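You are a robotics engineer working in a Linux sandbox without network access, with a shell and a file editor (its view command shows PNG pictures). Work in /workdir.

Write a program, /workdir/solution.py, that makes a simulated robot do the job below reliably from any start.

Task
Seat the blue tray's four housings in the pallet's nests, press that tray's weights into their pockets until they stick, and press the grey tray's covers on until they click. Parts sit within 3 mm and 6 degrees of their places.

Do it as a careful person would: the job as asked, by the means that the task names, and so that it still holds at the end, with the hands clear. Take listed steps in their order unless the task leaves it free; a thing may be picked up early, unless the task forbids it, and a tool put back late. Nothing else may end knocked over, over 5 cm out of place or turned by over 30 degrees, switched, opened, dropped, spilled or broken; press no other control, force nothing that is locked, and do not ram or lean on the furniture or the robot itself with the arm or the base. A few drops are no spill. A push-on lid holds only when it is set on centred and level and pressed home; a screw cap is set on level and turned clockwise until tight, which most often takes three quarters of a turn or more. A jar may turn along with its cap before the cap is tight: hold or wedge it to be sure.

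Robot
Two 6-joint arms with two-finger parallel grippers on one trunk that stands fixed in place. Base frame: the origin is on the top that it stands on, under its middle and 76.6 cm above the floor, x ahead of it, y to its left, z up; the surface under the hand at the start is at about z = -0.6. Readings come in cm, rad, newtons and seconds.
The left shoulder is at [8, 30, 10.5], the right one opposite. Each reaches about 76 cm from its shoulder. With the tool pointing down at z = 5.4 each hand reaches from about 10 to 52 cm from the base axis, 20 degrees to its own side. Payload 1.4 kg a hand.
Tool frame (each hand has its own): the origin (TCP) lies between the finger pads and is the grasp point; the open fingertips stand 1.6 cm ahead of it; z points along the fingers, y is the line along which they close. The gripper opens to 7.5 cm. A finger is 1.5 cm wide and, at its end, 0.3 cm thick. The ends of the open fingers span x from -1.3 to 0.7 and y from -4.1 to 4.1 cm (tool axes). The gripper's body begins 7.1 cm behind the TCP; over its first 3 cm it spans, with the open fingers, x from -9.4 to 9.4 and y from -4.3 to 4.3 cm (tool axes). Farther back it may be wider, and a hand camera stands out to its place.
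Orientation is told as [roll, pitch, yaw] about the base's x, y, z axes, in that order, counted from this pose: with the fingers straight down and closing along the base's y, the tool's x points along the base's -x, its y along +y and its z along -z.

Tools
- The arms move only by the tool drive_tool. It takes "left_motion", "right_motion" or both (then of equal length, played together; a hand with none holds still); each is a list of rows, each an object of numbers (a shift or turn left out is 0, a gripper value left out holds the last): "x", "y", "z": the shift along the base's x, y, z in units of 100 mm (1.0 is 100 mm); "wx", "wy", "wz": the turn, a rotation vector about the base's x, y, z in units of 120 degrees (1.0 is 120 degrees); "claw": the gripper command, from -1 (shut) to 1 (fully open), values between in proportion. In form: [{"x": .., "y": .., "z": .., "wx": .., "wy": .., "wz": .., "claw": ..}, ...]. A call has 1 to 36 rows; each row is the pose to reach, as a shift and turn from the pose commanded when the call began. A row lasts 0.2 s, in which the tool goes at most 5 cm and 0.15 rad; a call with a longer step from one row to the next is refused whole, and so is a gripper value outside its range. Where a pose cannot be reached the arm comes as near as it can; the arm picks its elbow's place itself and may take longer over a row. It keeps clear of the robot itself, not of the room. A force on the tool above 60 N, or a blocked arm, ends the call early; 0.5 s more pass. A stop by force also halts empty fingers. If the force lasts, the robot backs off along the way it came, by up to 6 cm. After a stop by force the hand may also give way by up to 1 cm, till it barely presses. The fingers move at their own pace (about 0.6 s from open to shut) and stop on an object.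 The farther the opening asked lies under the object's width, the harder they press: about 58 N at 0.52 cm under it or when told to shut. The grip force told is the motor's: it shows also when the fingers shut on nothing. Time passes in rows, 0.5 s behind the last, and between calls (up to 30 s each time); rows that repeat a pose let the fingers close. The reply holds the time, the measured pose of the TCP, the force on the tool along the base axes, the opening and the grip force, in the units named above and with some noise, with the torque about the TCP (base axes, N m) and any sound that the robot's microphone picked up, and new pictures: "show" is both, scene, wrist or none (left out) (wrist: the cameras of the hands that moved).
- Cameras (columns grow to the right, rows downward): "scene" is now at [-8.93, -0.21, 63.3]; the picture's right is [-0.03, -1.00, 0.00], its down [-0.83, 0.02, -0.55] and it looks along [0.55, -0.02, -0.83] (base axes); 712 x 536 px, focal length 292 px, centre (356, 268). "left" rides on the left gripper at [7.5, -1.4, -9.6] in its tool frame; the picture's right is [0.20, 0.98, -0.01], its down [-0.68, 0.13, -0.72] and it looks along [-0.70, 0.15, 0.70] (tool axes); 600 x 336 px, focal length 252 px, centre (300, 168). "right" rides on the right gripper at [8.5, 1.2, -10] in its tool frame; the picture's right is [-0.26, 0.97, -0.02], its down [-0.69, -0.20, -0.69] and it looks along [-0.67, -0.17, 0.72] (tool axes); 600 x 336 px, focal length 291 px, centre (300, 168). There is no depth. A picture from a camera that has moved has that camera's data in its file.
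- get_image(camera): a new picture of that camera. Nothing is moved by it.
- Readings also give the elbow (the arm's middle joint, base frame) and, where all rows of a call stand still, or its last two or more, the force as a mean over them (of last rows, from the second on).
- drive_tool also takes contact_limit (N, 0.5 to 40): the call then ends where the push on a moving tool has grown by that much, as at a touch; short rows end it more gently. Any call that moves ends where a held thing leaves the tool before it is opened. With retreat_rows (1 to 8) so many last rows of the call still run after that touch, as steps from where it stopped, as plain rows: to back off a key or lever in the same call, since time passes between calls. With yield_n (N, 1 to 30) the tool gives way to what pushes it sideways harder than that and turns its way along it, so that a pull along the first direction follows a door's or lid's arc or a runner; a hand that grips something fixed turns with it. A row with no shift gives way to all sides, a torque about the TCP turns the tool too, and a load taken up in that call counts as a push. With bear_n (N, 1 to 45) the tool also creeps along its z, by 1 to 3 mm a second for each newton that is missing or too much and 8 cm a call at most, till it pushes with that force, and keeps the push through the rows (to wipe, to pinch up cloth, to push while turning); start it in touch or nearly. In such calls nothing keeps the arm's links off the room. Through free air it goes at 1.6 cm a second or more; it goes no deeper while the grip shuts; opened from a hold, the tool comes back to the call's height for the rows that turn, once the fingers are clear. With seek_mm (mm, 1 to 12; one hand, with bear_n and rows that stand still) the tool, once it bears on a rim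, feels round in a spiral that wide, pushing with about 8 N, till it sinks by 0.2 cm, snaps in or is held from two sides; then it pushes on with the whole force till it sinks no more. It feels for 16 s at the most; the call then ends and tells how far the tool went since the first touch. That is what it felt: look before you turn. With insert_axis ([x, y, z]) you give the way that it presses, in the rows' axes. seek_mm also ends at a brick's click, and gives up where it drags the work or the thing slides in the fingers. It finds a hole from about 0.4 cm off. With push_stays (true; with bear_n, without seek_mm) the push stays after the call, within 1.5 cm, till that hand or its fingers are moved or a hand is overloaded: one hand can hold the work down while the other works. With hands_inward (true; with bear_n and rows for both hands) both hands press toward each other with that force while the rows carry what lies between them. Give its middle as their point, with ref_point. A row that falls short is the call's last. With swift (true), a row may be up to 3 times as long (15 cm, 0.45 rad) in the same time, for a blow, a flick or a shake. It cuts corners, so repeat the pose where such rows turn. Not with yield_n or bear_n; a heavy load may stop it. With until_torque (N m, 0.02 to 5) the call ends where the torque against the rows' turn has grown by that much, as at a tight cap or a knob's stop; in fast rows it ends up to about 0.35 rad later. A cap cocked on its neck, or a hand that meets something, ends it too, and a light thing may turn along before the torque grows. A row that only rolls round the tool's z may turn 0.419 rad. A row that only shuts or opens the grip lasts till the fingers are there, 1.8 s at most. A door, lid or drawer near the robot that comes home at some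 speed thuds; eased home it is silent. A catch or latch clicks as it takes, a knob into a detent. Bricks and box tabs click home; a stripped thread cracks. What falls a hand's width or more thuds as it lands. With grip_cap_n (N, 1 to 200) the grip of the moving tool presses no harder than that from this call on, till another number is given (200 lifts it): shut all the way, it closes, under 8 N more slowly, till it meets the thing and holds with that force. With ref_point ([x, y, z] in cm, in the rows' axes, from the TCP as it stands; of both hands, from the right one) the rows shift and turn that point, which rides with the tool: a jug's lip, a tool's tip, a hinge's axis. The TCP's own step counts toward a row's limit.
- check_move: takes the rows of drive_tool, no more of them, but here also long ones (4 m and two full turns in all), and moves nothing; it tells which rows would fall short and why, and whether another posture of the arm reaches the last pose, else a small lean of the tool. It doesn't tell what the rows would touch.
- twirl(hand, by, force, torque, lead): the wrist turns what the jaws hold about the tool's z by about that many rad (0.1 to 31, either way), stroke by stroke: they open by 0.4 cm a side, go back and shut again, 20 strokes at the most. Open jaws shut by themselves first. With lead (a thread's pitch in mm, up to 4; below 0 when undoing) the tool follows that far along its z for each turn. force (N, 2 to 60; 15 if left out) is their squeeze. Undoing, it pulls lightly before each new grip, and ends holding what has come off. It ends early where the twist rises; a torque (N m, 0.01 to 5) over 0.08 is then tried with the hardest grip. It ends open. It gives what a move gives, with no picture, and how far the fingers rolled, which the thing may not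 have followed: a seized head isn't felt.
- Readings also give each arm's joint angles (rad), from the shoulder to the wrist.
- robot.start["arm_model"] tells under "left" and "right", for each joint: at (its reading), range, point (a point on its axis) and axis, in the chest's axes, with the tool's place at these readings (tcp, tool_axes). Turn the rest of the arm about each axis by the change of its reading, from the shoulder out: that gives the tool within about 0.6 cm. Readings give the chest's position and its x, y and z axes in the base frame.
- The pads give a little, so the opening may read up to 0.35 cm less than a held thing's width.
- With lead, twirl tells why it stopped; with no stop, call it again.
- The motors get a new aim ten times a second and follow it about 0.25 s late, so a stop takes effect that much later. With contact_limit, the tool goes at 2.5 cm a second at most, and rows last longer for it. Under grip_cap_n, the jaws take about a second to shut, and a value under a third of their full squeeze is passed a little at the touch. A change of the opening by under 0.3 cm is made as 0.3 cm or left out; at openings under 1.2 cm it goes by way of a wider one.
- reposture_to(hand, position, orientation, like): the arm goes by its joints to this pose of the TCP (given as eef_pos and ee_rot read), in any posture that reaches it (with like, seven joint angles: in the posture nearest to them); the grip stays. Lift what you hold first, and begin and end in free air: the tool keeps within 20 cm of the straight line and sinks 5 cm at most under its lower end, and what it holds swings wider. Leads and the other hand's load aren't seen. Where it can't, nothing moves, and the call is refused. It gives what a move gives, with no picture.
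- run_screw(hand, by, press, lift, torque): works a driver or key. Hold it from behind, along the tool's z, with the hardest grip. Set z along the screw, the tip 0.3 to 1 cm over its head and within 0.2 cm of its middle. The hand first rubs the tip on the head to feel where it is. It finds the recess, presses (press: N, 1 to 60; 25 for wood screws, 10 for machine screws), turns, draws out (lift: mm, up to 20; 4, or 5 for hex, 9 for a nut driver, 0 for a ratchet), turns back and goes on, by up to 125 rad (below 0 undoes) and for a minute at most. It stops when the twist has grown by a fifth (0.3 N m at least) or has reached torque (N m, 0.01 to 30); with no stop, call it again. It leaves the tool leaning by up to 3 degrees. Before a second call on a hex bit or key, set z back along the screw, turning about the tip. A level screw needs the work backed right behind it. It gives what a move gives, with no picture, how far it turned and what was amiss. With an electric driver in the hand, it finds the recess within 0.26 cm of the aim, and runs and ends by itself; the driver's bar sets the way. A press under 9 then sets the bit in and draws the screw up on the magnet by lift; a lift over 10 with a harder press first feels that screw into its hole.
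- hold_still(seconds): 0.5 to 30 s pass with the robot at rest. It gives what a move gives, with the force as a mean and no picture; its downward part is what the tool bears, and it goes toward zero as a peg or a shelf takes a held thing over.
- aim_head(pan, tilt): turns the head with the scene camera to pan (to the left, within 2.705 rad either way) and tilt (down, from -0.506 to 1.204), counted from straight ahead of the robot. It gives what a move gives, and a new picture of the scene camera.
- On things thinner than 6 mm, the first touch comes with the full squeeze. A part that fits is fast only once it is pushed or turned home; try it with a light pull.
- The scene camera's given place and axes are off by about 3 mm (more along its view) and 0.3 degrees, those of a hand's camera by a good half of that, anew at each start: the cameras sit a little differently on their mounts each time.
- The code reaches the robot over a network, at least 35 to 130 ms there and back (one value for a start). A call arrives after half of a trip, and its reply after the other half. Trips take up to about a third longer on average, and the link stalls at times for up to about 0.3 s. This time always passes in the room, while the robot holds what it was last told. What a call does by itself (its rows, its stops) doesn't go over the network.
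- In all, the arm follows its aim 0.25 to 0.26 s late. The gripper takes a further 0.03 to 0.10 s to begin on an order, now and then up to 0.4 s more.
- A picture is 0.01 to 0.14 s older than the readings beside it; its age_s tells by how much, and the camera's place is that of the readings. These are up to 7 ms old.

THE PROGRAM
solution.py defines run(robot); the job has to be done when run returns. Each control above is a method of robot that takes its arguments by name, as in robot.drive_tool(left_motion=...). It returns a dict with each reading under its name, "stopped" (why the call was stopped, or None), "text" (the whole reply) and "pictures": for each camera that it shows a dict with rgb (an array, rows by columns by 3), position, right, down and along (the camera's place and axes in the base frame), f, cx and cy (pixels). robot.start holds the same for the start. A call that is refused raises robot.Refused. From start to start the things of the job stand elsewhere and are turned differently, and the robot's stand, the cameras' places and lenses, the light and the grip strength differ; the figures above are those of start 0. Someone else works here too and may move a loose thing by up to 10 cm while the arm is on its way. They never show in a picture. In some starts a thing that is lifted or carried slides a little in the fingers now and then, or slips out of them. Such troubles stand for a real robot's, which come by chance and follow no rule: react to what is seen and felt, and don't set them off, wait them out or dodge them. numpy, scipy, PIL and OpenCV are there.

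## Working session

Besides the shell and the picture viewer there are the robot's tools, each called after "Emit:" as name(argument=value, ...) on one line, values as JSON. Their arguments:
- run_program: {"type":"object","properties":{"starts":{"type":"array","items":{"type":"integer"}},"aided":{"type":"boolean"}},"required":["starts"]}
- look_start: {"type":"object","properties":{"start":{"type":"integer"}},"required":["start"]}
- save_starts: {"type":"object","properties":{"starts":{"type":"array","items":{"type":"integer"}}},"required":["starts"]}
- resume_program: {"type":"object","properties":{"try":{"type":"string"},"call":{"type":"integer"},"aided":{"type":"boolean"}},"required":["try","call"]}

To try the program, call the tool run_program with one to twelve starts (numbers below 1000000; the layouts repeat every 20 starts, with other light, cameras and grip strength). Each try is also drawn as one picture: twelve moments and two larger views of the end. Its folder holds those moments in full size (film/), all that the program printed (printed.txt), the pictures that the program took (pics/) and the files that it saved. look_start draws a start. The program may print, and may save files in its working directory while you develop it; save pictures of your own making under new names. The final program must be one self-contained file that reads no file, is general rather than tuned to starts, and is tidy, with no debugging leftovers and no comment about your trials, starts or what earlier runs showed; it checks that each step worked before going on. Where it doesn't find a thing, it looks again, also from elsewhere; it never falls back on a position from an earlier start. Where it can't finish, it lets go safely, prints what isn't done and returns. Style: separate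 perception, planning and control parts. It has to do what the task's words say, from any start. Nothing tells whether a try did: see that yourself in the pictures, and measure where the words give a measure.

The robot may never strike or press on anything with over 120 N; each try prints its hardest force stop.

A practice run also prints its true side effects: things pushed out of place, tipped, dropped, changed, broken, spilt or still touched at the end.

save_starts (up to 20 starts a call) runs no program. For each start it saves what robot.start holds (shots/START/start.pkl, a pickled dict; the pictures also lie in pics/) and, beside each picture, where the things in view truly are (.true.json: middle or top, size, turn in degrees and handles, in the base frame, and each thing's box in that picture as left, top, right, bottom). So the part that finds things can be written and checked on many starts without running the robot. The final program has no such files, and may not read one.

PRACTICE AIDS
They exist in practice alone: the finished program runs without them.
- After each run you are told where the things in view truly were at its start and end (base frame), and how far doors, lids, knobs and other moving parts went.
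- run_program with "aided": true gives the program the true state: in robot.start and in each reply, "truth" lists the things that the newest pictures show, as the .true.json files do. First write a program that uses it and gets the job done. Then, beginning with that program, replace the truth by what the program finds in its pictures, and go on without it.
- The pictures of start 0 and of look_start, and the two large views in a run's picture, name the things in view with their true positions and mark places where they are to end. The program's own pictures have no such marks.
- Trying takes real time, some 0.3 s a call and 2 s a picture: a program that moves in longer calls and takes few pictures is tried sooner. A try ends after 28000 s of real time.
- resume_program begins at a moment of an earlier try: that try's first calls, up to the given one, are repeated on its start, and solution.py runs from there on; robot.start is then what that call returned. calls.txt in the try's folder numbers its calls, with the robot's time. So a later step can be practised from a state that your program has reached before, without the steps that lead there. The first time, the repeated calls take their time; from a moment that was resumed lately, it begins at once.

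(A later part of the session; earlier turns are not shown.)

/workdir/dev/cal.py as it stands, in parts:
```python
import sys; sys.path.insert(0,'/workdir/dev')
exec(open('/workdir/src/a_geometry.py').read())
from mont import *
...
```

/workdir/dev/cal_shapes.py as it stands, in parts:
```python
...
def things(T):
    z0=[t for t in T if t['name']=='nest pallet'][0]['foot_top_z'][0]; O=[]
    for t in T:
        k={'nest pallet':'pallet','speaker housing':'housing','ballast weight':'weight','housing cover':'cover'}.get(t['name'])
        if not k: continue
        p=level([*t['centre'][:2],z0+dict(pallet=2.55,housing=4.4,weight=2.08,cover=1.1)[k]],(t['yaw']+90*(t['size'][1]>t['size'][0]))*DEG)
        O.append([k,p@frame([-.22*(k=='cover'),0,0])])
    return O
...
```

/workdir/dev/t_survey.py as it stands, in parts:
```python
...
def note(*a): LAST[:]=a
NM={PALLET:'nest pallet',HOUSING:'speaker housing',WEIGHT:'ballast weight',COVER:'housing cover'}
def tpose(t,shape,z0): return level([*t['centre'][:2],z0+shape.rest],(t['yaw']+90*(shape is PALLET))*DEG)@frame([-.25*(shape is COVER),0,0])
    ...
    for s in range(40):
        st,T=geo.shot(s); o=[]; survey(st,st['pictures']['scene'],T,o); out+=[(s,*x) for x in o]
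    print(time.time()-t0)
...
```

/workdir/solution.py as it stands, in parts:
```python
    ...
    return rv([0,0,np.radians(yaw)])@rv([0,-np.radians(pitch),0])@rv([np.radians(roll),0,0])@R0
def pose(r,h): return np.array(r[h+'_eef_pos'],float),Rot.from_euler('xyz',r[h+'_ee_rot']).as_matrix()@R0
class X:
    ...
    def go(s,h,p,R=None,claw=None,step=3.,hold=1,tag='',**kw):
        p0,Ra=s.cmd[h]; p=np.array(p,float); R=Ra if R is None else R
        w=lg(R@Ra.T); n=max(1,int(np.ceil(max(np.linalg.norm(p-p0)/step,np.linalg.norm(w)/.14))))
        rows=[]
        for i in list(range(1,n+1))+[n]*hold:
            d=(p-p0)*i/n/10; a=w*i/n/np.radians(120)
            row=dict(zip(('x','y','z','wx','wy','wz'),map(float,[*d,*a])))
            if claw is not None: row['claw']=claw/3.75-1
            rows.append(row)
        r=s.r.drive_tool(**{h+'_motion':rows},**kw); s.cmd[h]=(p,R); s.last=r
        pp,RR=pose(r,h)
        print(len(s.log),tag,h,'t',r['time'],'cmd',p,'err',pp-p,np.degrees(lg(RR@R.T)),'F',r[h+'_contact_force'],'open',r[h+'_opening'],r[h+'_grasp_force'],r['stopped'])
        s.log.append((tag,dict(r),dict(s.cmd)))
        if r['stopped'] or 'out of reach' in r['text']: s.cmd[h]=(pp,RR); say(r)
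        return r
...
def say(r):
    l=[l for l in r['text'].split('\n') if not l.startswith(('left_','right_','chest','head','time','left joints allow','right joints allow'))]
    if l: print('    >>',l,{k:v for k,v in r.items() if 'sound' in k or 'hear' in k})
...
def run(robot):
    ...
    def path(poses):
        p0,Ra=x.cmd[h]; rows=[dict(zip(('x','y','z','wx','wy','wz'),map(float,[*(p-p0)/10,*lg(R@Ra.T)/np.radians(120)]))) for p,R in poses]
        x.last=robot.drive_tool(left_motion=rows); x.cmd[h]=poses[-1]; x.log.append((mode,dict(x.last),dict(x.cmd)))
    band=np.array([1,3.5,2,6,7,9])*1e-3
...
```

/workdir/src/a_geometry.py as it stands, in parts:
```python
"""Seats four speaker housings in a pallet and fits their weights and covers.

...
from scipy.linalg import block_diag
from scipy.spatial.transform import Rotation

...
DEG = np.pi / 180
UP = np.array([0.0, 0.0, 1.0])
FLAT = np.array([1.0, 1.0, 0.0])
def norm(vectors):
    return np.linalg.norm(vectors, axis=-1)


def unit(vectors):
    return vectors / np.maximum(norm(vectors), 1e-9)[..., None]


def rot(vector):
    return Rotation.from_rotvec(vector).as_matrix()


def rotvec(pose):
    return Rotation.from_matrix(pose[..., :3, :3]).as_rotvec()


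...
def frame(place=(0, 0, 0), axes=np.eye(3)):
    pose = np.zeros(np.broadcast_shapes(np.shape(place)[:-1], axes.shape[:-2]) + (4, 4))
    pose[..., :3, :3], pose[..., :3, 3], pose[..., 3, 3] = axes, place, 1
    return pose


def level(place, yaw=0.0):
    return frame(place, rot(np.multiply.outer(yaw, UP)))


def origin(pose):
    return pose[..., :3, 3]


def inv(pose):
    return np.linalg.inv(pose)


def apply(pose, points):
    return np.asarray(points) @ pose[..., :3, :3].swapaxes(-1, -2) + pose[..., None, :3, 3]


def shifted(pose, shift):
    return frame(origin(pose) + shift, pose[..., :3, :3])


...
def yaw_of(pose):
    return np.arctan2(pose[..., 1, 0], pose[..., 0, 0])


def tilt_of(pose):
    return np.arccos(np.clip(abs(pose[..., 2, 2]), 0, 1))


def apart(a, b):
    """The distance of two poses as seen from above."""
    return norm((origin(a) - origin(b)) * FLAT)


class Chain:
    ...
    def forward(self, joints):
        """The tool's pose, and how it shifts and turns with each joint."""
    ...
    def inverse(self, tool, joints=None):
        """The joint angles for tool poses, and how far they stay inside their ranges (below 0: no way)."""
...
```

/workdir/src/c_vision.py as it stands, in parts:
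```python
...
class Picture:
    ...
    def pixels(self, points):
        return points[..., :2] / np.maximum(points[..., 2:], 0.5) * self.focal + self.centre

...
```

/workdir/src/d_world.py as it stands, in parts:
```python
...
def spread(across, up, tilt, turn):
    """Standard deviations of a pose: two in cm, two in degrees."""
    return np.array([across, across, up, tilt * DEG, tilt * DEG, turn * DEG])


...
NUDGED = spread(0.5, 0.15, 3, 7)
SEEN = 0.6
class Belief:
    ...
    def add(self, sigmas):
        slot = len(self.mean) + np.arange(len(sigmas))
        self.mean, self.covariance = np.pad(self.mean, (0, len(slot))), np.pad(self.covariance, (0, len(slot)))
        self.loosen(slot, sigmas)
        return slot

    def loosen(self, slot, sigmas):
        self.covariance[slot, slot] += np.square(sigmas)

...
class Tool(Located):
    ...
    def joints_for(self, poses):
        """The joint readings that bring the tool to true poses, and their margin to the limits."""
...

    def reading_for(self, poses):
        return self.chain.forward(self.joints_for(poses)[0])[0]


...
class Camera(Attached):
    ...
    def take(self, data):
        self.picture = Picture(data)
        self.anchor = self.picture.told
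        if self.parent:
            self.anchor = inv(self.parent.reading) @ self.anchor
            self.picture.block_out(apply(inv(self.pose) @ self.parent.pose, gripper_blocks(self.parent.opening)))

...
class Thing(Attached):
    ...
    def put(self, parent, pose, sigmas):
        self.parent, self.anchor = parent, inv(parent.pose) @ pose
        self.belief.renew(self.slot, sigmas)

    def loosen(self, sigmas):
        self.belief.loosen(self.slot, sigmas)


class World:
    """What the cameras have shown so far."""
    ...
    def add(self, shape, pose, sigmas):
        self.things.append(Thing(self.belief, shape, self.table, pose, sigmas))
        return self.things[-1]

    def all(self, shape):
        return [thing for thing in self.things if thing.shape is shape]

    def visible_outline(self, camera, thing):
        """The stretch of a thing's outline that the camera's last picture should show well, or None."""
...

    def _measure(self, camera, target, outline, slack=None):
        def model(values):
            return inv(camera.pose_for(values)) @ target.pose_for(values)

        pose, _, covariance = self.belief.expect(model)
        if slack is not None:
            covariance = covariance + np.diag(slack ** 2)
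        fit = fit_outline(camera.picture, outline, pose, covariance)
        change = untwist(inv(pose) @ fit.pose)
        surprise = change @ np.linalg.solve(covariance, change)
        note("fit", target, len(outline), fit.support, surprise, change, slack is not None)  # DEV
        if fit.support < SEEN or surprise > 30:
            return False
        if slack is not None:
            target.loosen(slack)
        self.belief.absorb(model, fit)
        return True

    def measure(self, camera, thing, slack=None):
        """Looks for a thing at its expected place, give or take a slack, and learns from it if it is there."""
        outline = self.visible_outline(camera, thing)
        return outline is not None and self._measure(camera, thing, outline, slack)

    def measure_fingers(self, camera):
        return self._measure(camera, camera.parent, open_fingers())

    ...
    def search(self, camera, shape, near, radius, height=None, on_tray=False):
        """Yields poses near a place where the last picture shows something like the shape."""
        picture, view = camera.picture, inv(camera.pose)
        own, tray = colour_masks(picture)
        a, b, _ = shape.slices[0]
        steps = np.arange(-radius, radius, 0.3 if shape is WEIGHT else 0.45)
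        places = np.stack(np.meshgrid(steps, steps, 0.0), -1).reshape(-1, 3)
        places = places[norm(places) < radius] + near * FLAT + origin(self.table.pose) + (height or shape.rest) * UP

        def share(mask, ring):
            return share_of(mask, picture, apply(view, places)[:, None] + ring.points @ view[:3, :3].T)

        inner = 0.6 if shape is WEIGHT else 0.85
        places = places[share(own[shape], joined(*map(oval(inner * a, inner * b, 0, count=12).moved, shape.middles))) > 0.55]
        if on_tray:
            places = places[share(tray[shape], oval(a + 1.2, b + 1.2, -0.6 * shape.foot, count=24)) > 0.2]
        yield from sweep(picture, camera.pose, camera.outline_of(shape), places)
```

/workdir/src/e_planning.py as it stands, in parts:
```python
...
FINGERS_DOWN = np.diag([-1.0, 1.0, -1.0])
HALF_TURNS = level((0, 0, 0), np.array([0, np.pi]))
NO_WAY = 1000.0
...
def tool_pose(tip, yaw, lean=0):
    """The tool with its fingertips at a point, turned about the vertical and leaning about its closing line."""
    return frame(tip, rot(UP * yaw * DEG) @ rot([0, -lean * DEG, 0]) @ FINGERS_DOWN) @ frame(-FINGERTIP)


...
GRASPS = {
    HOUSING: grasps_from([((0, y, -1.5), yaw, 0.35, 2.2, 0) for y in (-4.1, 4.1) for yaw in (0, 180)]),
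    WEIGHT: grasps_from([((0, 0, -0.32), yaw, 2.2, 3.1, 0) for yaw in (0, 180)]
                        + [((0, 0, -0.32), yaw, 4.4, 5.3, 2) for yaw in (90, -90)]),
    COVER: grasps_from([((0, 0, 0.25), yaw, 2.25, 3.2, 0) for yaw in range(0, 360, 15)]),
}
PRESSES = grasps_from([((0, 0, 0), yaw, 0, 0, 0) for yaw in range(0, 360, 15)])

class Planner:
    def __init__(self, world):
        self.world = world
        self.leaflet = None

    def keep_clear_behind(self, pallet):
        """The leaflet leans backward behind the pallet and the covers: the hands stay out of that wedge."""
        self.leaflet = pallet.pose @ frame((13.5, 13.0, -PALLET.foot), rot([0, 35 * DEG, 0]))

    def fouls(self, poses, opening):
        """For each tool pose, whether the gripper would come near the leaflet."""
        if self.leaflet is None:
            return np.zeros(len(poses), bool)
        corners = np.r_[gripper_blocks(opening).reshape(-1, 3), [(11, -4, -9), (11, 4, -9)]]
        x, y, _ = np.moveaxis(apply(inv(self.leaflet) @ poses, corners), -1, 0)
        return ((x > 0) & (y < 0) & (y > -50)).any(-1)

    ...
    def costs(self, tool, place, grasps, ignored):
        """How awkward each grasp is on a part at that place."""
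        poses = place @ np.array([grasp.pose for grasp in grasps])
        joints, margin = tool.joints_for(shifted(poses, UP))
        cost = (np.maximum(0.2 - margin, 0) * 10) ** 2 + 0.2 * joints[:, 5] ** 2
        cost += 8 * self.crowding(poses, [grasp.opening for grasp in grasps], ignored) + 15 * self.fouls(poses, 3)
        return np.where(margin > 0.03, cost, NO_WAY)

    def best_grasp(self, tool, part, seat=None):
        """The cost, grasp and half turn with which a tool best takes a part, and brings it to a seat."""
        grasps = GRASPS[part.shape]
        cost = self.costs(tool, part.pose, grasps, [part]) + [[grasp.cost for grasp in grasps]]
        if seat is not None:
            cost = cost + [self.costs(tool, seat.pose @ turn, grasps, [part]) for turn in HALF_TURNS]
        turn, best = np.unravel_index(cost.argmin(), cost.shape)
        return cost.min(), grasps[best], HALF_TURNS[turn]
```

```bash
cd /workdir; python3 - <<'E'
s=open('src/e_planning.py').read()
s=s[:s.index("    def best_grasp")]
s=s.replace("class Planner:\n    def __init__(self, world):\n        self.world = world\n        self.leaflet = None\n",'''class Station:
    """One nest, and the parts that are done there."""

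    def __init__(self, pallet, nest):
        self.pallet, self.nest, self.parts = pallet, np.array(nest), {}

    def seat(self, shape):
        if shape is HOUSING:
            return Seat(self.pallet, frame(self.nest + SEAT_HEIGHT[shape] * UP), self)
        return Seat(self.parts[HOUSING], frame(SEAT_HEIGHT[shape] * UP), self)


@dataclass
class Seat:
    """A place for a part: at a station, or (without one) a spot to put it down on the way."""
    parent: Located
    anchor: np.ndarray
    station: Station = None

    @property
    def pose(self):
        return self.parent.pose @ self.anchor

    def offset(self, part):
        """How a part lies against this seat: sideways and upward in cm, tilt and turn in degrees."""
        local = inv(self.pose) @ part.pose
        turn = (yaw_of(local) / DEG + 90) % 180 - 90
        return np.array([norm(origin(local) * FLAT), local[2, 3], tilt_of(local) / DEG, abs(turn)])


def in_steps(poses, step):
    """The way through the poses, without the first, in steps that one row can make."""
    way = []
    for a, b in zip(poses, poses[1:]):
        shift, turn = origin(b) - origin(a), rotvec(b @ inv(a))
        count = int(max(norm(shift) / step, norm(turn) / 0.14)) + 1
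        shares = np.arange(1, count + 1)[:, None] / count
        way.extend(frame(origin(a) + shares * shift, rot(shares * turn) @ a[:3, :3]))
    return way


def within_reach(chain, poses):
    """The poses, each leaning outward as far as the wrist's range asks for."""
    for _ in range(12):
        joints, margin = chain.inverse(poses)
        excess = np.where(margin > -1, np.clip(joints[:, 3] - chain.high[3] + 0.035, 0, 0.2), 0.2)
        if excess.max() < 0.01:
            break
        axes = unit(np.cross(origin(poses) - chain.points[0], UP))
        poses = frame(origin(poses), rot(axes * 0.55 * excess[:, None]) @ poses[:, :3, :3])
    return poses


class Planner:
    RELAY_COST = 3.0

    def __init__(self, world):
        self.world = world
        self.leaflet = None
        self.cleared = []       # spots on the tray from which a housing has gone
''')
s=s.replace("((x > 0) & (y < 0) & (y > -50)).any(-1)","((x > 0) & (y < 0) & (y > -50)).any(-1)")
s+='''    def taking_costs(self, tool, shape, pose, part):
        return self.costs(tool, pose, GRASPS[shape], [part]) + [grasp.cost for grasp in GRASPS[shape]]

    def putting_costs(self, tool, shape, seat, parts):
        return np.array([self.costs(tool, seat.pose @ turn, GRASPS[shape], parts) for turn in HALF_TURNS])

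    def best_grasp(self, tool, part, seat):
        """The cost of the best way for a tool to bring a part to a seat, its grasp, and the seat turned to suit."""
        cost = self.taking_costs(tool, part.shape, part.pose, part) + self.putting_costs(tool, part.shape, seat, [part])
        turn, best = np.unravel_index(cost.argmin(), cost.shape)
        return cost.min(), GRASPS[part.shape][best], Seat(seat.parent, seat.anchor @ HALF_TURNS[turn], seat.station)

    def best_press(self, tool, place, part):
        """The tool pose, against a part, with which it is best pressed on at that place; None if there is none."""
        poses = np.array([press.pose for press in PRESSES])
        cost = self.costs(tool, place, PRESSES, [part]) + [press.cost for press in PRESSES]
        cost += 3 * norm(rotvec(inv(tool.pose) @ place @ poses))
        return poses[cost.argmin()] if cost.min() < NO_WAY else None

    def free_spots(self, shape):
        spots = [Seat(self.world.table, level(place + shape.foot * UP, yaw * DEG))
                 for place in self.cleared for yaw in (-45, 0, 45)]
        lying = [thing for thing in self.world.things if not isinstance(thing.parent, Tool)]
        return [spot for spot in spots if all(
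            apart(spot.pose, thing.pose) > shape.slices[0][0] + thing.shape.slices[0][0] for thing in lying)]

    def next_move(self, shape, parts, seats):
        """Pairs parts with seats, and returns the hand, part and seat of the move to make first, or None."""
        hands, tools = zip(*self.world.tools.items())
        spots = self.free_spots(shape)
        sources = [(part.pose, part) for part in parts] + [(spot.pose, None) for spot in spots]
        taking = np.array([[self.taking_costs(tool, shape, *source) for source in sources] for tool in tools])
        putting = np.array([[self.putting_costs(tool, shape, seat, parts).min(0) for seat in seats + spots]
                            for tool in tools])
        by_hand = (taking[:, :, None] + putting[:, None]).min(-1)
        by_hand[hands.index("left" if shape is COVER else "right")] += 1.0
        single, p, s = by_hand.min(0), len(parts), len(seats)
        relayed = single[:p, s:, None] + single[None, p:, :s] + self.RELAY_COST
        ways = np.concatenate([single[:p, None, :s], relayed], 1)
        lengths = np.array([[apart(part.pose, seat.pose) for seat in seats] for part in parts])
        cost = ways.min(1) - 100 * (lengths < 5)
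        pairs = [pair for pair in zip(*linear_sum_assignment(cost + (lengths / 50) ** 2)) if cost[pair] < NO_WAY / 2]
        if not pairs:
            return None
        stock = frame(np.mean([origin(part.pose) for part in parts], axis=0))
        i, j = min(pairs, key=lambda pair: cost[pair] - 0.3 * apart(stock, seats[pair[1]].pose))
        way = ways[i, :, j].argmin()
        goal = s + way - 1 if way else j
        return hands[by_hand[:, i, goal].argmin()], parts[i], (seats + spots)[goal]

    def safe_height(self, tool, goal):
        """How high the tool has to go between here and the goal to pass over everything with its load."""
        load = [thing for thing in self.world.things if thing.parent is tool]
        hanging = max([FINGERTIP[2]] + [tool.pose[2, 3] - thing.pose[2, 3] + thing.shape.foot for thing in load])
        width = max([2.0] + [apart(tool.pose, thing.pose) + thing.shape.slices[0][0] for thing in load])
        way = frame(np.linspace(origin(tool.pose), origin(goal), 20))
        tops = [thing.pose[2, 3] + thing.shape.top + 5 * np.sin(tilt_of(thing.pose)) for thing in self.world.things
                if thing not in load and apart(way, thing.pose).min() < width + 10]
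        return max(tops + [self.world.table.pose[2, 3] + PALLET.foot]) + hanging + 1.3

    def route(self, tool, goal, height):
        """The tool's readings on a way up to a height, round the arm's base and down to the goal."""
        chain, ends = tool.chain, np.array([tool.pose, goal])
        lifts = np.maximum(height - ends[:, 2, 3], 0)[:, None] * UP
        ends = within_reach(chain, np.array([tool.reading, tool.reading_for(goal)]))
        tops = within_reach(chain, shifted(ends, lifts))
        joints = chain.inverse(tops)[0]
        count = int(max(apart(*tops) / 3.2, norm(rotvec(inv(tops[0]) @ tops[1])) / 0.125,
                        abs(joints[1] - joints[0]).max() / 0.18)) + 2
        shares = np.linspace(0, 1, count)[:, None]
        axes = chain.forward(joints[0] + shares * (joints[1] - joints[0]))[0][:, :3, :3]
        x, y, z = (origin(tops) - chain.points[0]).T
        polar = np.c_[np.hypot(x, y), np.arctan2(y, x), z]
        radius, angle, z = (polar[0] + shares * (polar[1] - polar[0])).T
        arcs = []
        for inward in (0, 3, 6, 9):
            nearer = radius - inward * np.minimum(1, 1.5 * np.sin(np.pi * shares[:, 0]))
            arcs.append(frame(np.c_[nearer * np.cos(angle), nearer * np.sin(angle), z] + chain.points[0], axes))
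        arc = min(arcs, key=lambda poses: self.fouls(poses @ inv(tool.reading) @ tool.pose, tool.opening).sum())
        return [ends[0], *within_reach(chain, arc), ends[1]]


'''
open('src/e_planning.py','w').write(s)
s=open('src/a_geometry.py').read()
s=s.replace("from scipy.spatial","from scipy.optimize import linear_sum_assignment\nfrom scipy.spatial")
open('src/a_geometry.py','w').write(s)
s=open('src/d_world.py').read()
s=s.replace("""    def reading_for(self, poses):
        return self.chain.forward(self.joints_for(poses)[0])[0]""","""    def reading_for(self, pose):
        joints, margin = self.joints_for(pose)
        return self.chain.forward(joints)[0] if margin > -1 else pose @ inv(self.pose) @ self.reading""")
s=s.replace("def _measure(self, camera, target, outline, slack=None):","def _measure(self, camera, target, outline, slack=None, support=SEEN):").replace("fit.support < SEEN","fit.support < support")
s=s.replace("def measure(self, camera, thing, slack=None):","def measure(self, camera, thing, slack=None, support=SEEN):").replace("self._measure(camera, thing, outline, slack)","self._measure(camera, thing, outline, slack, support)")
s=s.replace("count=24)) > 0.2]","count=24)) > (0.2 if shape is HOUSING else 0.5)]")
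s=s.rstrip()+'''

    def discover(self, camera, shape, wanted, near, radius, on_tray=False):
        """Adds up to so many things of a shape that the last picture shows and that weren't known."""
        found = []
        for pose in itertools.islice(self.search(camera, shape, near, radius, on_tray=on_tray), 12):
            if len(found) < wanted and all(apart(pose, other.pose) > 1.6 * shape.slices[0][1] for other in self.all(shape)):
                thing = self.add(shape, pose, spread(0.5, 0.05, 0.05 if shape is PALLET else 0.7, 8))
                if self.measure(camera, thing, support=0.75):
                    thing.loosen(spread(0.1, 0, 0, 4 if shape is HOUSING else 1))
                    found.append(thing)
                else:
                    self.things.remove(thing)
        return found


'''
open('src/d_world.py','w').write(s)
E
cat > src/f_control.py <<'E'
# =============================================================================
# Control: one arm
# =============================================================================

class Setback(Exception):
    """A step didn't work; the scene has to be looked at anew."""


class Arm:
    STIFFNESS = np.array([190.0, 190.0, 190.0, 20.0, 20.0, 20.0])      # N m per rad

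    def __init__(self, robot, hand, world, planner):
        self.robot, self.hand, self.world, self.planner = robot, hand, world, planner
        self.tool, self.camera = world.tools[hand], world.cameras[hand]
        self.force, self.sounds, self.parked = np.zeros(3), [], False
        self.read(robot.start)
        self.aim = self.wanted = self.tool.reading
        self.lead = np.zeros(3)

    def read(self, reply):
        axes = Rotation.from_euler("xyz", reply[f"{self.hand}_ee_rot"]).as_matrix() @ FINGERS_DOWN
        self.tool.read(frame(reply[f"{self.hand}_eef_pos"], axes), reply[f"{self.hand}_opening"])
        self.force = np.array(reply.get(f"{self.hand}_mean force", reply[f"{self.hand}_contact_force"]))
        self.sounds.append(str(reply.get("heard") or ""))

    def drive(self, aims, opening=None):
        """Plays poses as rows. Returns why that ended early, or None."""
        self.parked = False
        for first in range(0, len(aims), 36):
            chunk = np.array(aims[first:first + 36])
            moves = np.c_[(origin(chunk) - origin(self.aim)) / 10, rotvec(chunk @ inv(self.aim)) / (120 * DEG)]
            claw = {} if opening is None else {"claw": float(2 * opening / FULLY_OPEN - 1)}
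            rows = [dict(zip(("x", "y", "z", "wx", "wy", "wz"), move.tolist()), **claw) for move in moves]
            reply = self.robot.drive_tool(**{f"{self.hand}_motion": rows})
            self.read(reply)
            self.aim = chunk[-1]
            if reply["stopped"] or "out of reach" in reply["text"]:
                self.aim, self.lead = self.tool.reading, np.zeros(3)
                return reply["stopped"] or "out of reach"
        return None

    def grip(self, opening):
        self.drive([self.aim] * 3, opening)

    def travel(self, goal, opening=None, height=None):
        """Goes over everything to a true pose."""
        height = self.planner.safe_height(self.tool, goal) if height is None else height
        _, *arc, end = self.planner.route(self.tool, goal, height)
        self.wanted, self.lead = end, np.zeros(3)
        hitch = self.drive(in_steps([self.aim, arc[0]], 1.6) + in_steps(arc, 4.5) + in_steps([arc[-1], end], 1.6) + [end],
                           opening)
        if hitch and norm(origin(end) - origin(self.tool.reading)) > 1:
            raise Setback(f"the {self.hand} arm didn't arrive ({hitch})")

    def steer(self, goal, opening=None, step=1.0):
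        """A short straight move that also makes up for what the last one fell short by."""
        self.lead = np.clip(self.lead + 0.7 * (origin(self.wanted) - origin(self.tool.reading)), -0.45, 0.45)
        self.wanted = within_reach(self.tool.chain, self.tool.reading_for(goal)[None])[0]
        aim = shifted(self.wanted, self.lead)
        self.drive(in_steps([self.aim, aim], step) + [aim], opening)

    def is_at(self, goal, tolerance):
        error = origin(goal) - origin(self.tool.pose)
        return norm(error * [1, 1, 0.6]) < tolerance

    def settle(self, goal, tolerance):
        for _ in range(7):
            if self.is_at(goal, tolerance) or self.force[2] > 14:
                return
            self.steer(goal)

    def rise(self, by, opening=None):
        self.wanted, self.lead = self.tool.reading, np.zeros(3)
        self.steer(shifted(self.tool.pose, by * UP), opening)

    def push(self, forces):
        """Bears on what the tool touches with one force per row, by aiming each soft joint past its place."""
        chain = self.tool.chain
        joints = chain.inverse(self.wanted)[0]
        torques = np.array(forces) @ chain.forward(joints)[1][:, :3].T / 100
        aims = chain.forward(np.clip(joints + torques / self.STIFFNESS, chain.low + 0.02, chain.high - 0.02))[0]
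        return self.drive(in_steps([self.aim, *aims], 1.0))

    def press_home(self, limit=48):
        """Presses straight down, harder and harder, till something snaps. Returns whether it did."""
        self.wanted = self.tool.reading
        asked = 0.0
        while not self.snapped() and self.force[2] < limit and asked < 90:
            more = np.clip(limit + 2 - self.force[2], 4, 20 if self.force[2] < 10 else 8)
            if self.push(np.outer(asked + more * np.array([0.5, 1, 1]), -UP)):
                break
            asked += more
        self.push(np.outer([asked / 2, 0], -UP))
        return self.snapped()

    def snapped(self):
        return any("snap" in sound or "click" in sound for sound in self.sounds)

    def photograph(self):
        self.camera.take(self.robot.get_image(camera=self.hand)["pictures"][self.hand])

    def look(self):
        """Takes a picture and learns from it. Returns the things seen."""
        self.photograph()
        return self.world.observe(self.camera)[0]

    def hover_over(self, place, height, turn=0):
        """Brings the open hand to where its camera has a place in the middle of its free view."""
        x, y, _ = place - self.tool.chain.points[0]
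        yaw = np.arctan2(y, x) + turn * DEG
        tip = place - (0.2 * height + 1) * np.array([np.cos(yaw), np.sin(yaw), 0]) + height * UP
        goal = tool_pose(tip, yaw / DEG)
        self.travel(goal, FULLY_OPEN, goal[2, 3])

    def park(self, bearing=60):
        side = 1 if self.hand == "left" else -1
        tip = self.tool.chain.points[0] * FLAT + rot(side * bearing * DEG * UP) @ [26, 0, 13]
        self.travel(tool_pose(tip, side * bearing), height=tip[2])
        self.parked = True


# =============================================================================
# Control: the job
# =============================================================================

# How far a part may shift and turn as the fingers close on it, and as it is let go.
IN_GRIP = {HOUSING: spread(0.4, 0.5, 6, 5), WEIGHT: spread(0.12, 0.1, 2.5, 2), COVER: spread(0.15, 0.12, 3, 4)}
LET_GO = {HOUSING: spread(0.3, 0.3, 4, 4), WEIGHT: spread(0.1, 0.15, 3, 2), COVER: spread(0.15, 0.15, 2, 2)}
# How far a part may lie off its seat (see Seat.offset).
SEATED = {HOUSING: (0.2, 0.2, 3.0, 3.5), WEIGHT: (0.22, 0.3, 5.0, 5.0), COVER: (0.2, 0.35, 3.0, 3.5)}
# How far over its seat a part is lined up.
LINE_UP = {HOUSING: 1.2, WEIGHT: 0.65, COVER: 0.95}


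class Job:
    def __init__(self, robot):
        self.robot = robot
        self.world = World(robot.start)
        self.planner = Planner(self.world)
        self.arms = {hand: Arm(robot, hand, self.world, self.planner) for hand in self.world.tools}
        self.scene = self.world.cameras["scene"]
        self.pallet, self.stations = None, []

    def run(self):
        try:
            self.find_pallet()
            for hand in ("right", "left"):
                self.calibrate(self.use(hand))
            for done, shape in enumerate((HOUSING, WEIGHT, COVER)):
                self.fit_all(shape, done)
        except Setback as trouble:
            print(f"Giving up: {trouble}.")
        self.clear_away()

    def use(self, hand):
        for arm in self.arms.values():
            if arm.hand != hand and not arm.parked:
                arm.park()
        return self.arms.get(hand)

    def clear_away(self):
        self.use(None)

    def overview(self):
        self.clear_away()
        self.scene.take(self.robot.get_image(camera="scene")["pictures"]["scene"])
        return self.world.observe(self.scene)

    def find_pallet(self):
        self.overview()
        found = self.world.discover(self.scene, PALLET, 1, np.array([30.0, 0, 0]), 40)
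        if not found:
            raise Setback("the pallet is nowhere to be seen")
        self.pallet = found[0]
        self.planner.keep_clear_behind(self.pallet)
        self.stations = [Station(self.pallet, nest) for nest in NESTS]
        for shape in (HOUSING, WEIGHT, COVER):
            self.discover(self.scene, shape)

    def discover(self, camera, shape):
        wanted = len(self.stations) - len(self.world.all(shape))
        if wanted > 0:
            self.world.discover(camera, shape, wanted, origin(self.pallet.pose), 38 if shape is COVER else 47, True)

    def calibrate(self, arm):
        """Looks at the pallet from a few sides, to learn where this arm's tool and camera truly are."""
        for height, turn in ((10, 0), (7, 45), (7, -45)):
            arm.hover_over(origin(self.pallet.pose), height, turn)
            arm.photograph()
            self.world.measure_fingers(arm.camera)
            self.world.observe(arm.camera)

    def loose(self, shape):
        done = [station.parts.get(shape) for station in self.stations]
        return [part for part in self.world.all(shape) if part not in done]

    def fit_all(self, shape, done):
        for _ in range(9):
            seats = [station.seat(shape) for station in self.stations if len(station.parts) == done]
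            if not seats:
                return
            try:
                if len(self.loose(shape)) < len(seats):
                    self.recover(shape)
                move = self.loose(shape) and self.planner.next_move(shape, self.loose(shape), seats)
                if not move:
                    return
                hand, part, seat = move
                self.transfer(self.use(hand), part, seat)
            except Setback as trouble:
                print(f"Setback: {trouble}.")
                for arm in self.arms.values():
                    for part in self.world.things:
                        if part.parent is arm.tool:
                            part.put(self.world.table, part.pose, NUDGED)
                            arm.grip(arm.tool.opening + 1)
                self.recover(shape)

    def recover(self, shape):
        _, missed = self.overview()
        for part in missed.intersection(self.loose(shape)):
            self.world.things.remove(part)
        self.discover(self.scene, shape)

    def transfer(self, arm, part, seat):
        grasp, seat = self.pick(arm, part, seat)
        self.bring(arm, part, grasp, seat)
        self.lower(arm, part, seat)
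        fast = part.shape is HOUSING
        if seat.station and part.shape is COVER:
            fast = arm.press_home()
        self.let_go(arm, part, grasp, seat)
        if not seat.station:
            return
        if not fast and (seat.offset(part) < SEATED[part.shape]).all():
            fast = self.press_on(arm, part, seat)
        if fast and (seat.offset(part) < SEATED[part.shape]).all():
            seat.station.parts[part.shape] = part

    def pick(self, arm, part, seat):
        shape = part.shape
        _, grasp, seat = self.planner.best_grasp(arm.tool, part, seat)
        clear = shape.top - origin(grasp.pose @ frame(FINGERTIP))[2]
        arm.travel(shifted(part.pose @ grasp.pose, (clear + 3.5) * UP), grasp.opening)
        if part not in arm.look():
            raise Setback(f"a {shape.name} isn't where it was")
        arm.settle(shifted(part.pose @ grasp.pose, (clear + 0.7) * UP), 0.15)
        if part not in arm.look():
            raise Setback(f"a {shape.name} isn't where it was")
        arm.settle(shifted(part.pose @ grasp.pose, (clear + 0.7) * UP), 0.2)
        arm.settle(part.pose @ grasp.pose, 0.07 if shape is WEIGHT else 0.13)
        if shape is HOUSING and part.parent is self.world.table:
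            self.planner.cleared.append(origin(inv(self.world.table.pose) @ part.pose) - shape.foot * UP)
        arm.grip(0)
        part.put(arm.tool, part.pose, IN_GRIP[shape])
        self.check_hold(arm, part, grasp)
        arm.rise(1.5)
        arm.look()
        return grasp, seat

    def check_hold(self, arm, part, grasp):
        if abs(arm.tool.opening - grasp.width) > 0.25:
            raise Setback(f"the {part.shape.name} isn't held")

    def over(self, arm, part, seat, gap):
        """The tool pose that holds a part that far over its seat."""
        return shifted(seat.pose, gap * UP) @ inv(part.pose) @ arm.tool.pose

    def bring(self, arm, part, grasp, seat):
        arm.travel(self.over(arm, part, seat, 4.0))
        self.check_hold(arm, part, grasp)
        part.loosen(IN_GRIP[part.shape] / 3)
        arm.look()
        tolerance = 0.2 if part.shape is HOUSING or not seat.station else 0.07
        for _ in range(4):
            arm.settle(self.over(arm, part, seat, LINE_UP[part.shape]), tolerance)
            arm.look()
            if arm.is_at(self.over(arm, part, seat, LINE_UP[part.shape]), 1.5 * tolerance):
                break

    def lower(self, arm, part, seat):
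        arm.sounds.clear()
        free = arm.force[2]
        step = 0.4 if part.shape is HOUSING else 0.17
        for gap in np.arange(LINE_UP[part.shape] - step, -0.1, -step):
            arm.steer(self.over(arm, part, seat, gap))
            if arm.force[2] > max(free, 0) + 6:
                break

    def let_go(self, arm, part, grasp, seat):
        pose = part.pose
        arm.grip(grasp.opening)
        part.put(seat.parent, shifted(seat.pose, (origin(pose) - origin(seat.pose)) * FLAT), LET_GO[part.shape])
        if seat.station:
            seat.parent.loosen(spread(0.1, 0.02, 0.03 if part.shape is HOUSING else 1, 0.7))
        arm.rise(3.0 if part.shape is HOUSING else 1.5)
        if part not in arm.look():
            raise Setback(f"the {part.shape.name} isn't where it was let go")

    def press_on(self, arm, part, seat):
        top = frame(part.shape.top * UP)
        press = self.planner.best_press(arm.tool, seat.pose @ top, part)
        goal = seat.pose @ top @ press
        arm.steer(shifted(goal, 1.0 * UP), 0)
        arm.settle(shifted(goal, 0.5 * UP), 0.15)
        arm.steer(goal)
        fast = arm.press_home()
        arm.rise(3)
        part.loosen(spread(0.1, 0.1, 2, 2))
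        seat.parent.loosen(spread(0.1, 0.03, 1, 0.7))
        arm.look()
        return fast


def run(robot):
    Job(robot).run()
E
cat > dev/harness.py <<'E'

# ---- development harness (not part of the final program)
import sys as _sys, pickle as _pk, os as _os, time as _time, traceback as _tb
np.set_printoptions(precision=2,suppress=True,linewidth=220)
_NM={'pallet':'nest pallet','housing':'speaker housing','weight':'ballast weight','cover':'housing cover'}
_CEN={'pallet':[0,0,-1.275],'housing':[0,0,-1.8],'weight':[0,0,-.25],'cover':[0,0,.05]}
class _S: f=None; log=[]; truth=None; fits=[]; job=None; n=0; save=True
def _w(*a): print(*a,file=_S.f)
def _nm(t): return f'{t.shape.name[0].upper()}{(t.slot[0]-67)//6}' if hasattr(t,'shape') else 'fing'
def note(kind,t,n,sup,surp,ch,slack): _S.fits.append(f"{_nm(t)}{'~' if slack else ''}:{n}/{sup:.2f}/{surp:.0f}")
def _true(t):
    T=[x for x in _S.truth or [] if x['name']==_NM[t.shape.name]]
    if not T: return None
    c=apply(t.pose,[_CEN[t.shape.name]])[0]; x=min(T,key=lambda x:norm(x['centre']-c)); tc=np.array(x['centre'])
    if t.shape is COVER: tc=tc-.25*np.array([np.cos(x['yaw']*DEG),np.sin(x['yaw']*DEG),0])
    return tc,c,x
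class _Robot:
    def __init__(s,r): s._r=r; s.start=r.start; s.Refused=r.Refused; _S.log.append(('start',{},dict(r.start)))
    def __getattr__(s,name):
        def call(**kw):
            try: r=getattr(s._r,name)(**kw)
            except s.Refused as e: _w('REFUSED',name,e); _S.log.append((name,kw,str(e))); raise
            _S.log.append((name,kw,dict(r))); _S.n+=1
            if r.get('truth'): _S.truth=r['truth']
            if name=='drive_tool':
                h='left' if 'left_motion' in kw else 'right'; st=[f.name for f in _tb.extract_stack()[-5:-2]]
                x=[l for l in r['text'].split('\n') if not l.startswith(('left_','right_','chest','head','time','left joints allow','right joints allow'))]
                w=_S.job.arms[h].wanted
                _w(f"  #{_S.n} t{r['time']:.0f} {'.'.join(st)} {h[0]}{len(kw[h+'_motion'])}",np.array(r[h+'_eef_pos']),'e',r[h+'_eef_pos']-origin(w),'F',np.round(r.get(h+'_mean force',r[h+'_contact_force'])).astype(int),'o',r[h+'_opening'],*x)
            return r
        return call
def _overlay(W,cam,seen,tag):
    im=(255*(np.clip(cam.picture.rgb,0,255)/255)**.7).astype(np.uint8); k=2; im=cv2.resize(im,None,fx=k,fy=k,interpolation=cv2.INTER_CUBIC)
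    for t in W.things:
        o=W.visible_outline(cam,t)
        if o:
            for u in cam.picture.pixels(apply(inv(cam.pose)@t.pose,o.points[::1 if cam.parent else 2])): cv2.circle(im,tuple(np.round((u+.5)*k-.5).astype(int).tolist()),1,(0,255,0) if t in seen else (255,0,0),-1)
    cv2.putText(im,tag,(6,30),0,1,(255,255,0),2); _os.makedirs('ov',exist_ok=True); cv2.imwrite(f'ov/{_S.n:04d}.jpg',im[...,::-1],[1,88])
def _install():
    ob=World.observe
    def observe(W,cam,*a,**k):
        if _S.fits: _w('   earlier fits',*_S.fits)
        _S.fits=[]; r=ob(W,cam,*a,**k); _w(f'  #{_S.n} LOOK',*_S.fits); _S.fits=[]
        if cam.parent:
            near=sorted([t for t in W.things if apart(t.pose,cam.parent.pose)<6 and t.shape is not PALLET],key=lambda t:t.slot[0]); o=[]
            for t in near:
                x=_true(t)
                if x: o+=[_nm(t),'err',x[1]-x[0],f"yaw {(yaw_of(t.pose)/DEG-x[2]['yaw']+90)%180-90:.1f} tilt {tilt_of(t.pose)/DEG:.1f}/{x[2]['tilt']}"]
                if t.parent is cam.parent: u=_S.job.world.belief.mean[t.slot]; o+=['inhand',np.r_[u[:3],u[3:]/DEG]]
            if o: _w('      ',*o)
        _overlay(W,cam,r[0],str(_S.n)); return r
    World.observe=observe
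    for name in [n for n in vars(Job) if n not in('run','__init__','use','over','loose','check_hold','clear_away','report') and callable(getattr(Job,n)) and not isinstance(vars(Job)[n],staticmethod)]:
        def wrap(f,name=name):
            def g(self,*a,**k):
                d=[_nm(x) if isinstance(x,Thing) else x.hand if isinstance(x,Arm) else x.name if isinstance(x,Shape) else origin(x.pose) if isinstance(x,Seat) else '' for x in a]
                _w('>',name,*d); r=f(self,*a,**k); p=[x for x in a if isinstance(x,Thing)]; s=[x for x in a if isinstance(x,Seat)]
                if p and s and name!='pick': _w('<',name,'offset',s[0].offset(p[0]),origin(p[0].pose)-origin(s[0].pose),r if isinstance(r,(bool,np.bool_)) else '')
                return r
            return g
        setattr(Job,name,wrap(getattr(Job,name)))
def run(robot):
    _S.f=open('out.txt','w',buffering=1); _install(); t0=_time.time(); c0=_time.process_time(); pr=print
    def both(*a,**k):
        pr(*a,**k)
        if 'file' not in k: _w('PRINT',*a)
    globals()['print']=both
    try:
        _S.job=Job(_Robot(robot)); _S.job.run()
    except BaseException: _w(_tb.format_exc()); raise
    finally:
        print('done',[len(s.parts) for s in _S.job.stations],'real',round(_time.time()-t0),'cpu',round(_time.process_time()-c0))
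        if _S.save: _pk.dump(_S.log,open('log.pkl','wb'))
E
cat > dev/build.sh <<'E'
cd /workdir
if [ "$1" = final ]; then cat src/*.py | grep -v '# DEV' > solution.py; else cat src/*.py dev/harness.py > solution.py; fi
python3 -m py_compile solution.py; wc -l solution.py
E
cat > dev/fake.py <<'E'
# dry run: perfect arm, first scene picture, vision stubbed out
import sys,os,pickle; s=int(sys.argv[1]); os.makedirs('/tmp/fake',exist_ok=True); os.chdir('/tmp/fake')
exec(open('/workdir/solution.py').read())
st=pickle.load(open(f'/workdir/shots/{s}/start.pkl','rb'))
if s in(1,7,10,14): st['pictures']['scene']=pickle.load(open(f'/workdir/runs/011_start{s}/log.pkl','rb'))[2][1]['pictures']['scene']
class R:
    class Refused(Exception): pass
    start=st; r={k:v for k,v in st.items() if k!='pictures'}; r['text']=''; r['stopped']=None
    def get_image(s,camera): return dict(pictures=st['pictures'])
    def drive_tool(s,**kw):
        h='left' if 'left_motion' in kw else 'right'; rows=kw[h+'_motion']; r=s.r
        M=np.array([[x[k] for k in('x','y','z','wx','wy','wz')] for x in rows]); P=frame(r[h+'_eef_pos']+10*M[:,:3],rot(M[:,3:]*120*DEG)@Rotation.from_euler('xyz',r[h+'_ee_rot']).as_matrix()@FINGERS_DOWN)
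        assert norm(np.diff(np.r_[[[0,0,0]],M[:,:3]],axis=0)).max()<.5 and len(rows)<=36
        q,m=_S.job.world.tools[h].chain.inverse(P)
        if m.min()<0: _w('UNREACHABLE',m.min(),q[m.argmin()])
        r[h+'_eef_pos']=origin(P[-1]); r[h+'_ee_rot']=Rotation.from_matrix(P[-1,:3,:3]@FINGERS_DOWN).as_euler('xyz'); r['time']+=.2*len(rows)+.65
        if 'claw' in rows[-1]:
            o=(rows[-1]['claw']+1)*3.75; w=[g.width for G in GRASPS.values() for g in G if abs(g.opening-r[h+'_opening'])<1e-6]
            r[h+'_opening']=w[0] if o==0 and w and any(f.name=='pick' for f in _tb.extract_stack()) else o
        r['heard']='snap' if any(f.name=='push' for f in _tb.extract_stack()) else None
        return dict(r)
World.observe=lambda s,c,*a,**k:(set(s.things),set()); _overlay=lambda *a:None; _S.save=False
run(R()); print('time',R.r['time'],'calls',_S.n,open('out.txt').read().count('UNREACH'))
E
sh dev/build.sh; export OMP_NUM_THREADS=1; python3 dev/fake.py 10; python3 dev/fake.py 7; df -h /workdir | tail -1
```

```text
1372 solution.py
done [3, 3, 3, 3] real 21 cpu 21
time 370.5000000000003 calls 307 0
done [3, 3, 3, 3] real 22 cpu 22
time 356.85000000000036 calls 288 0
/dev/vda        252G  2.1G   80G   3% /
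```

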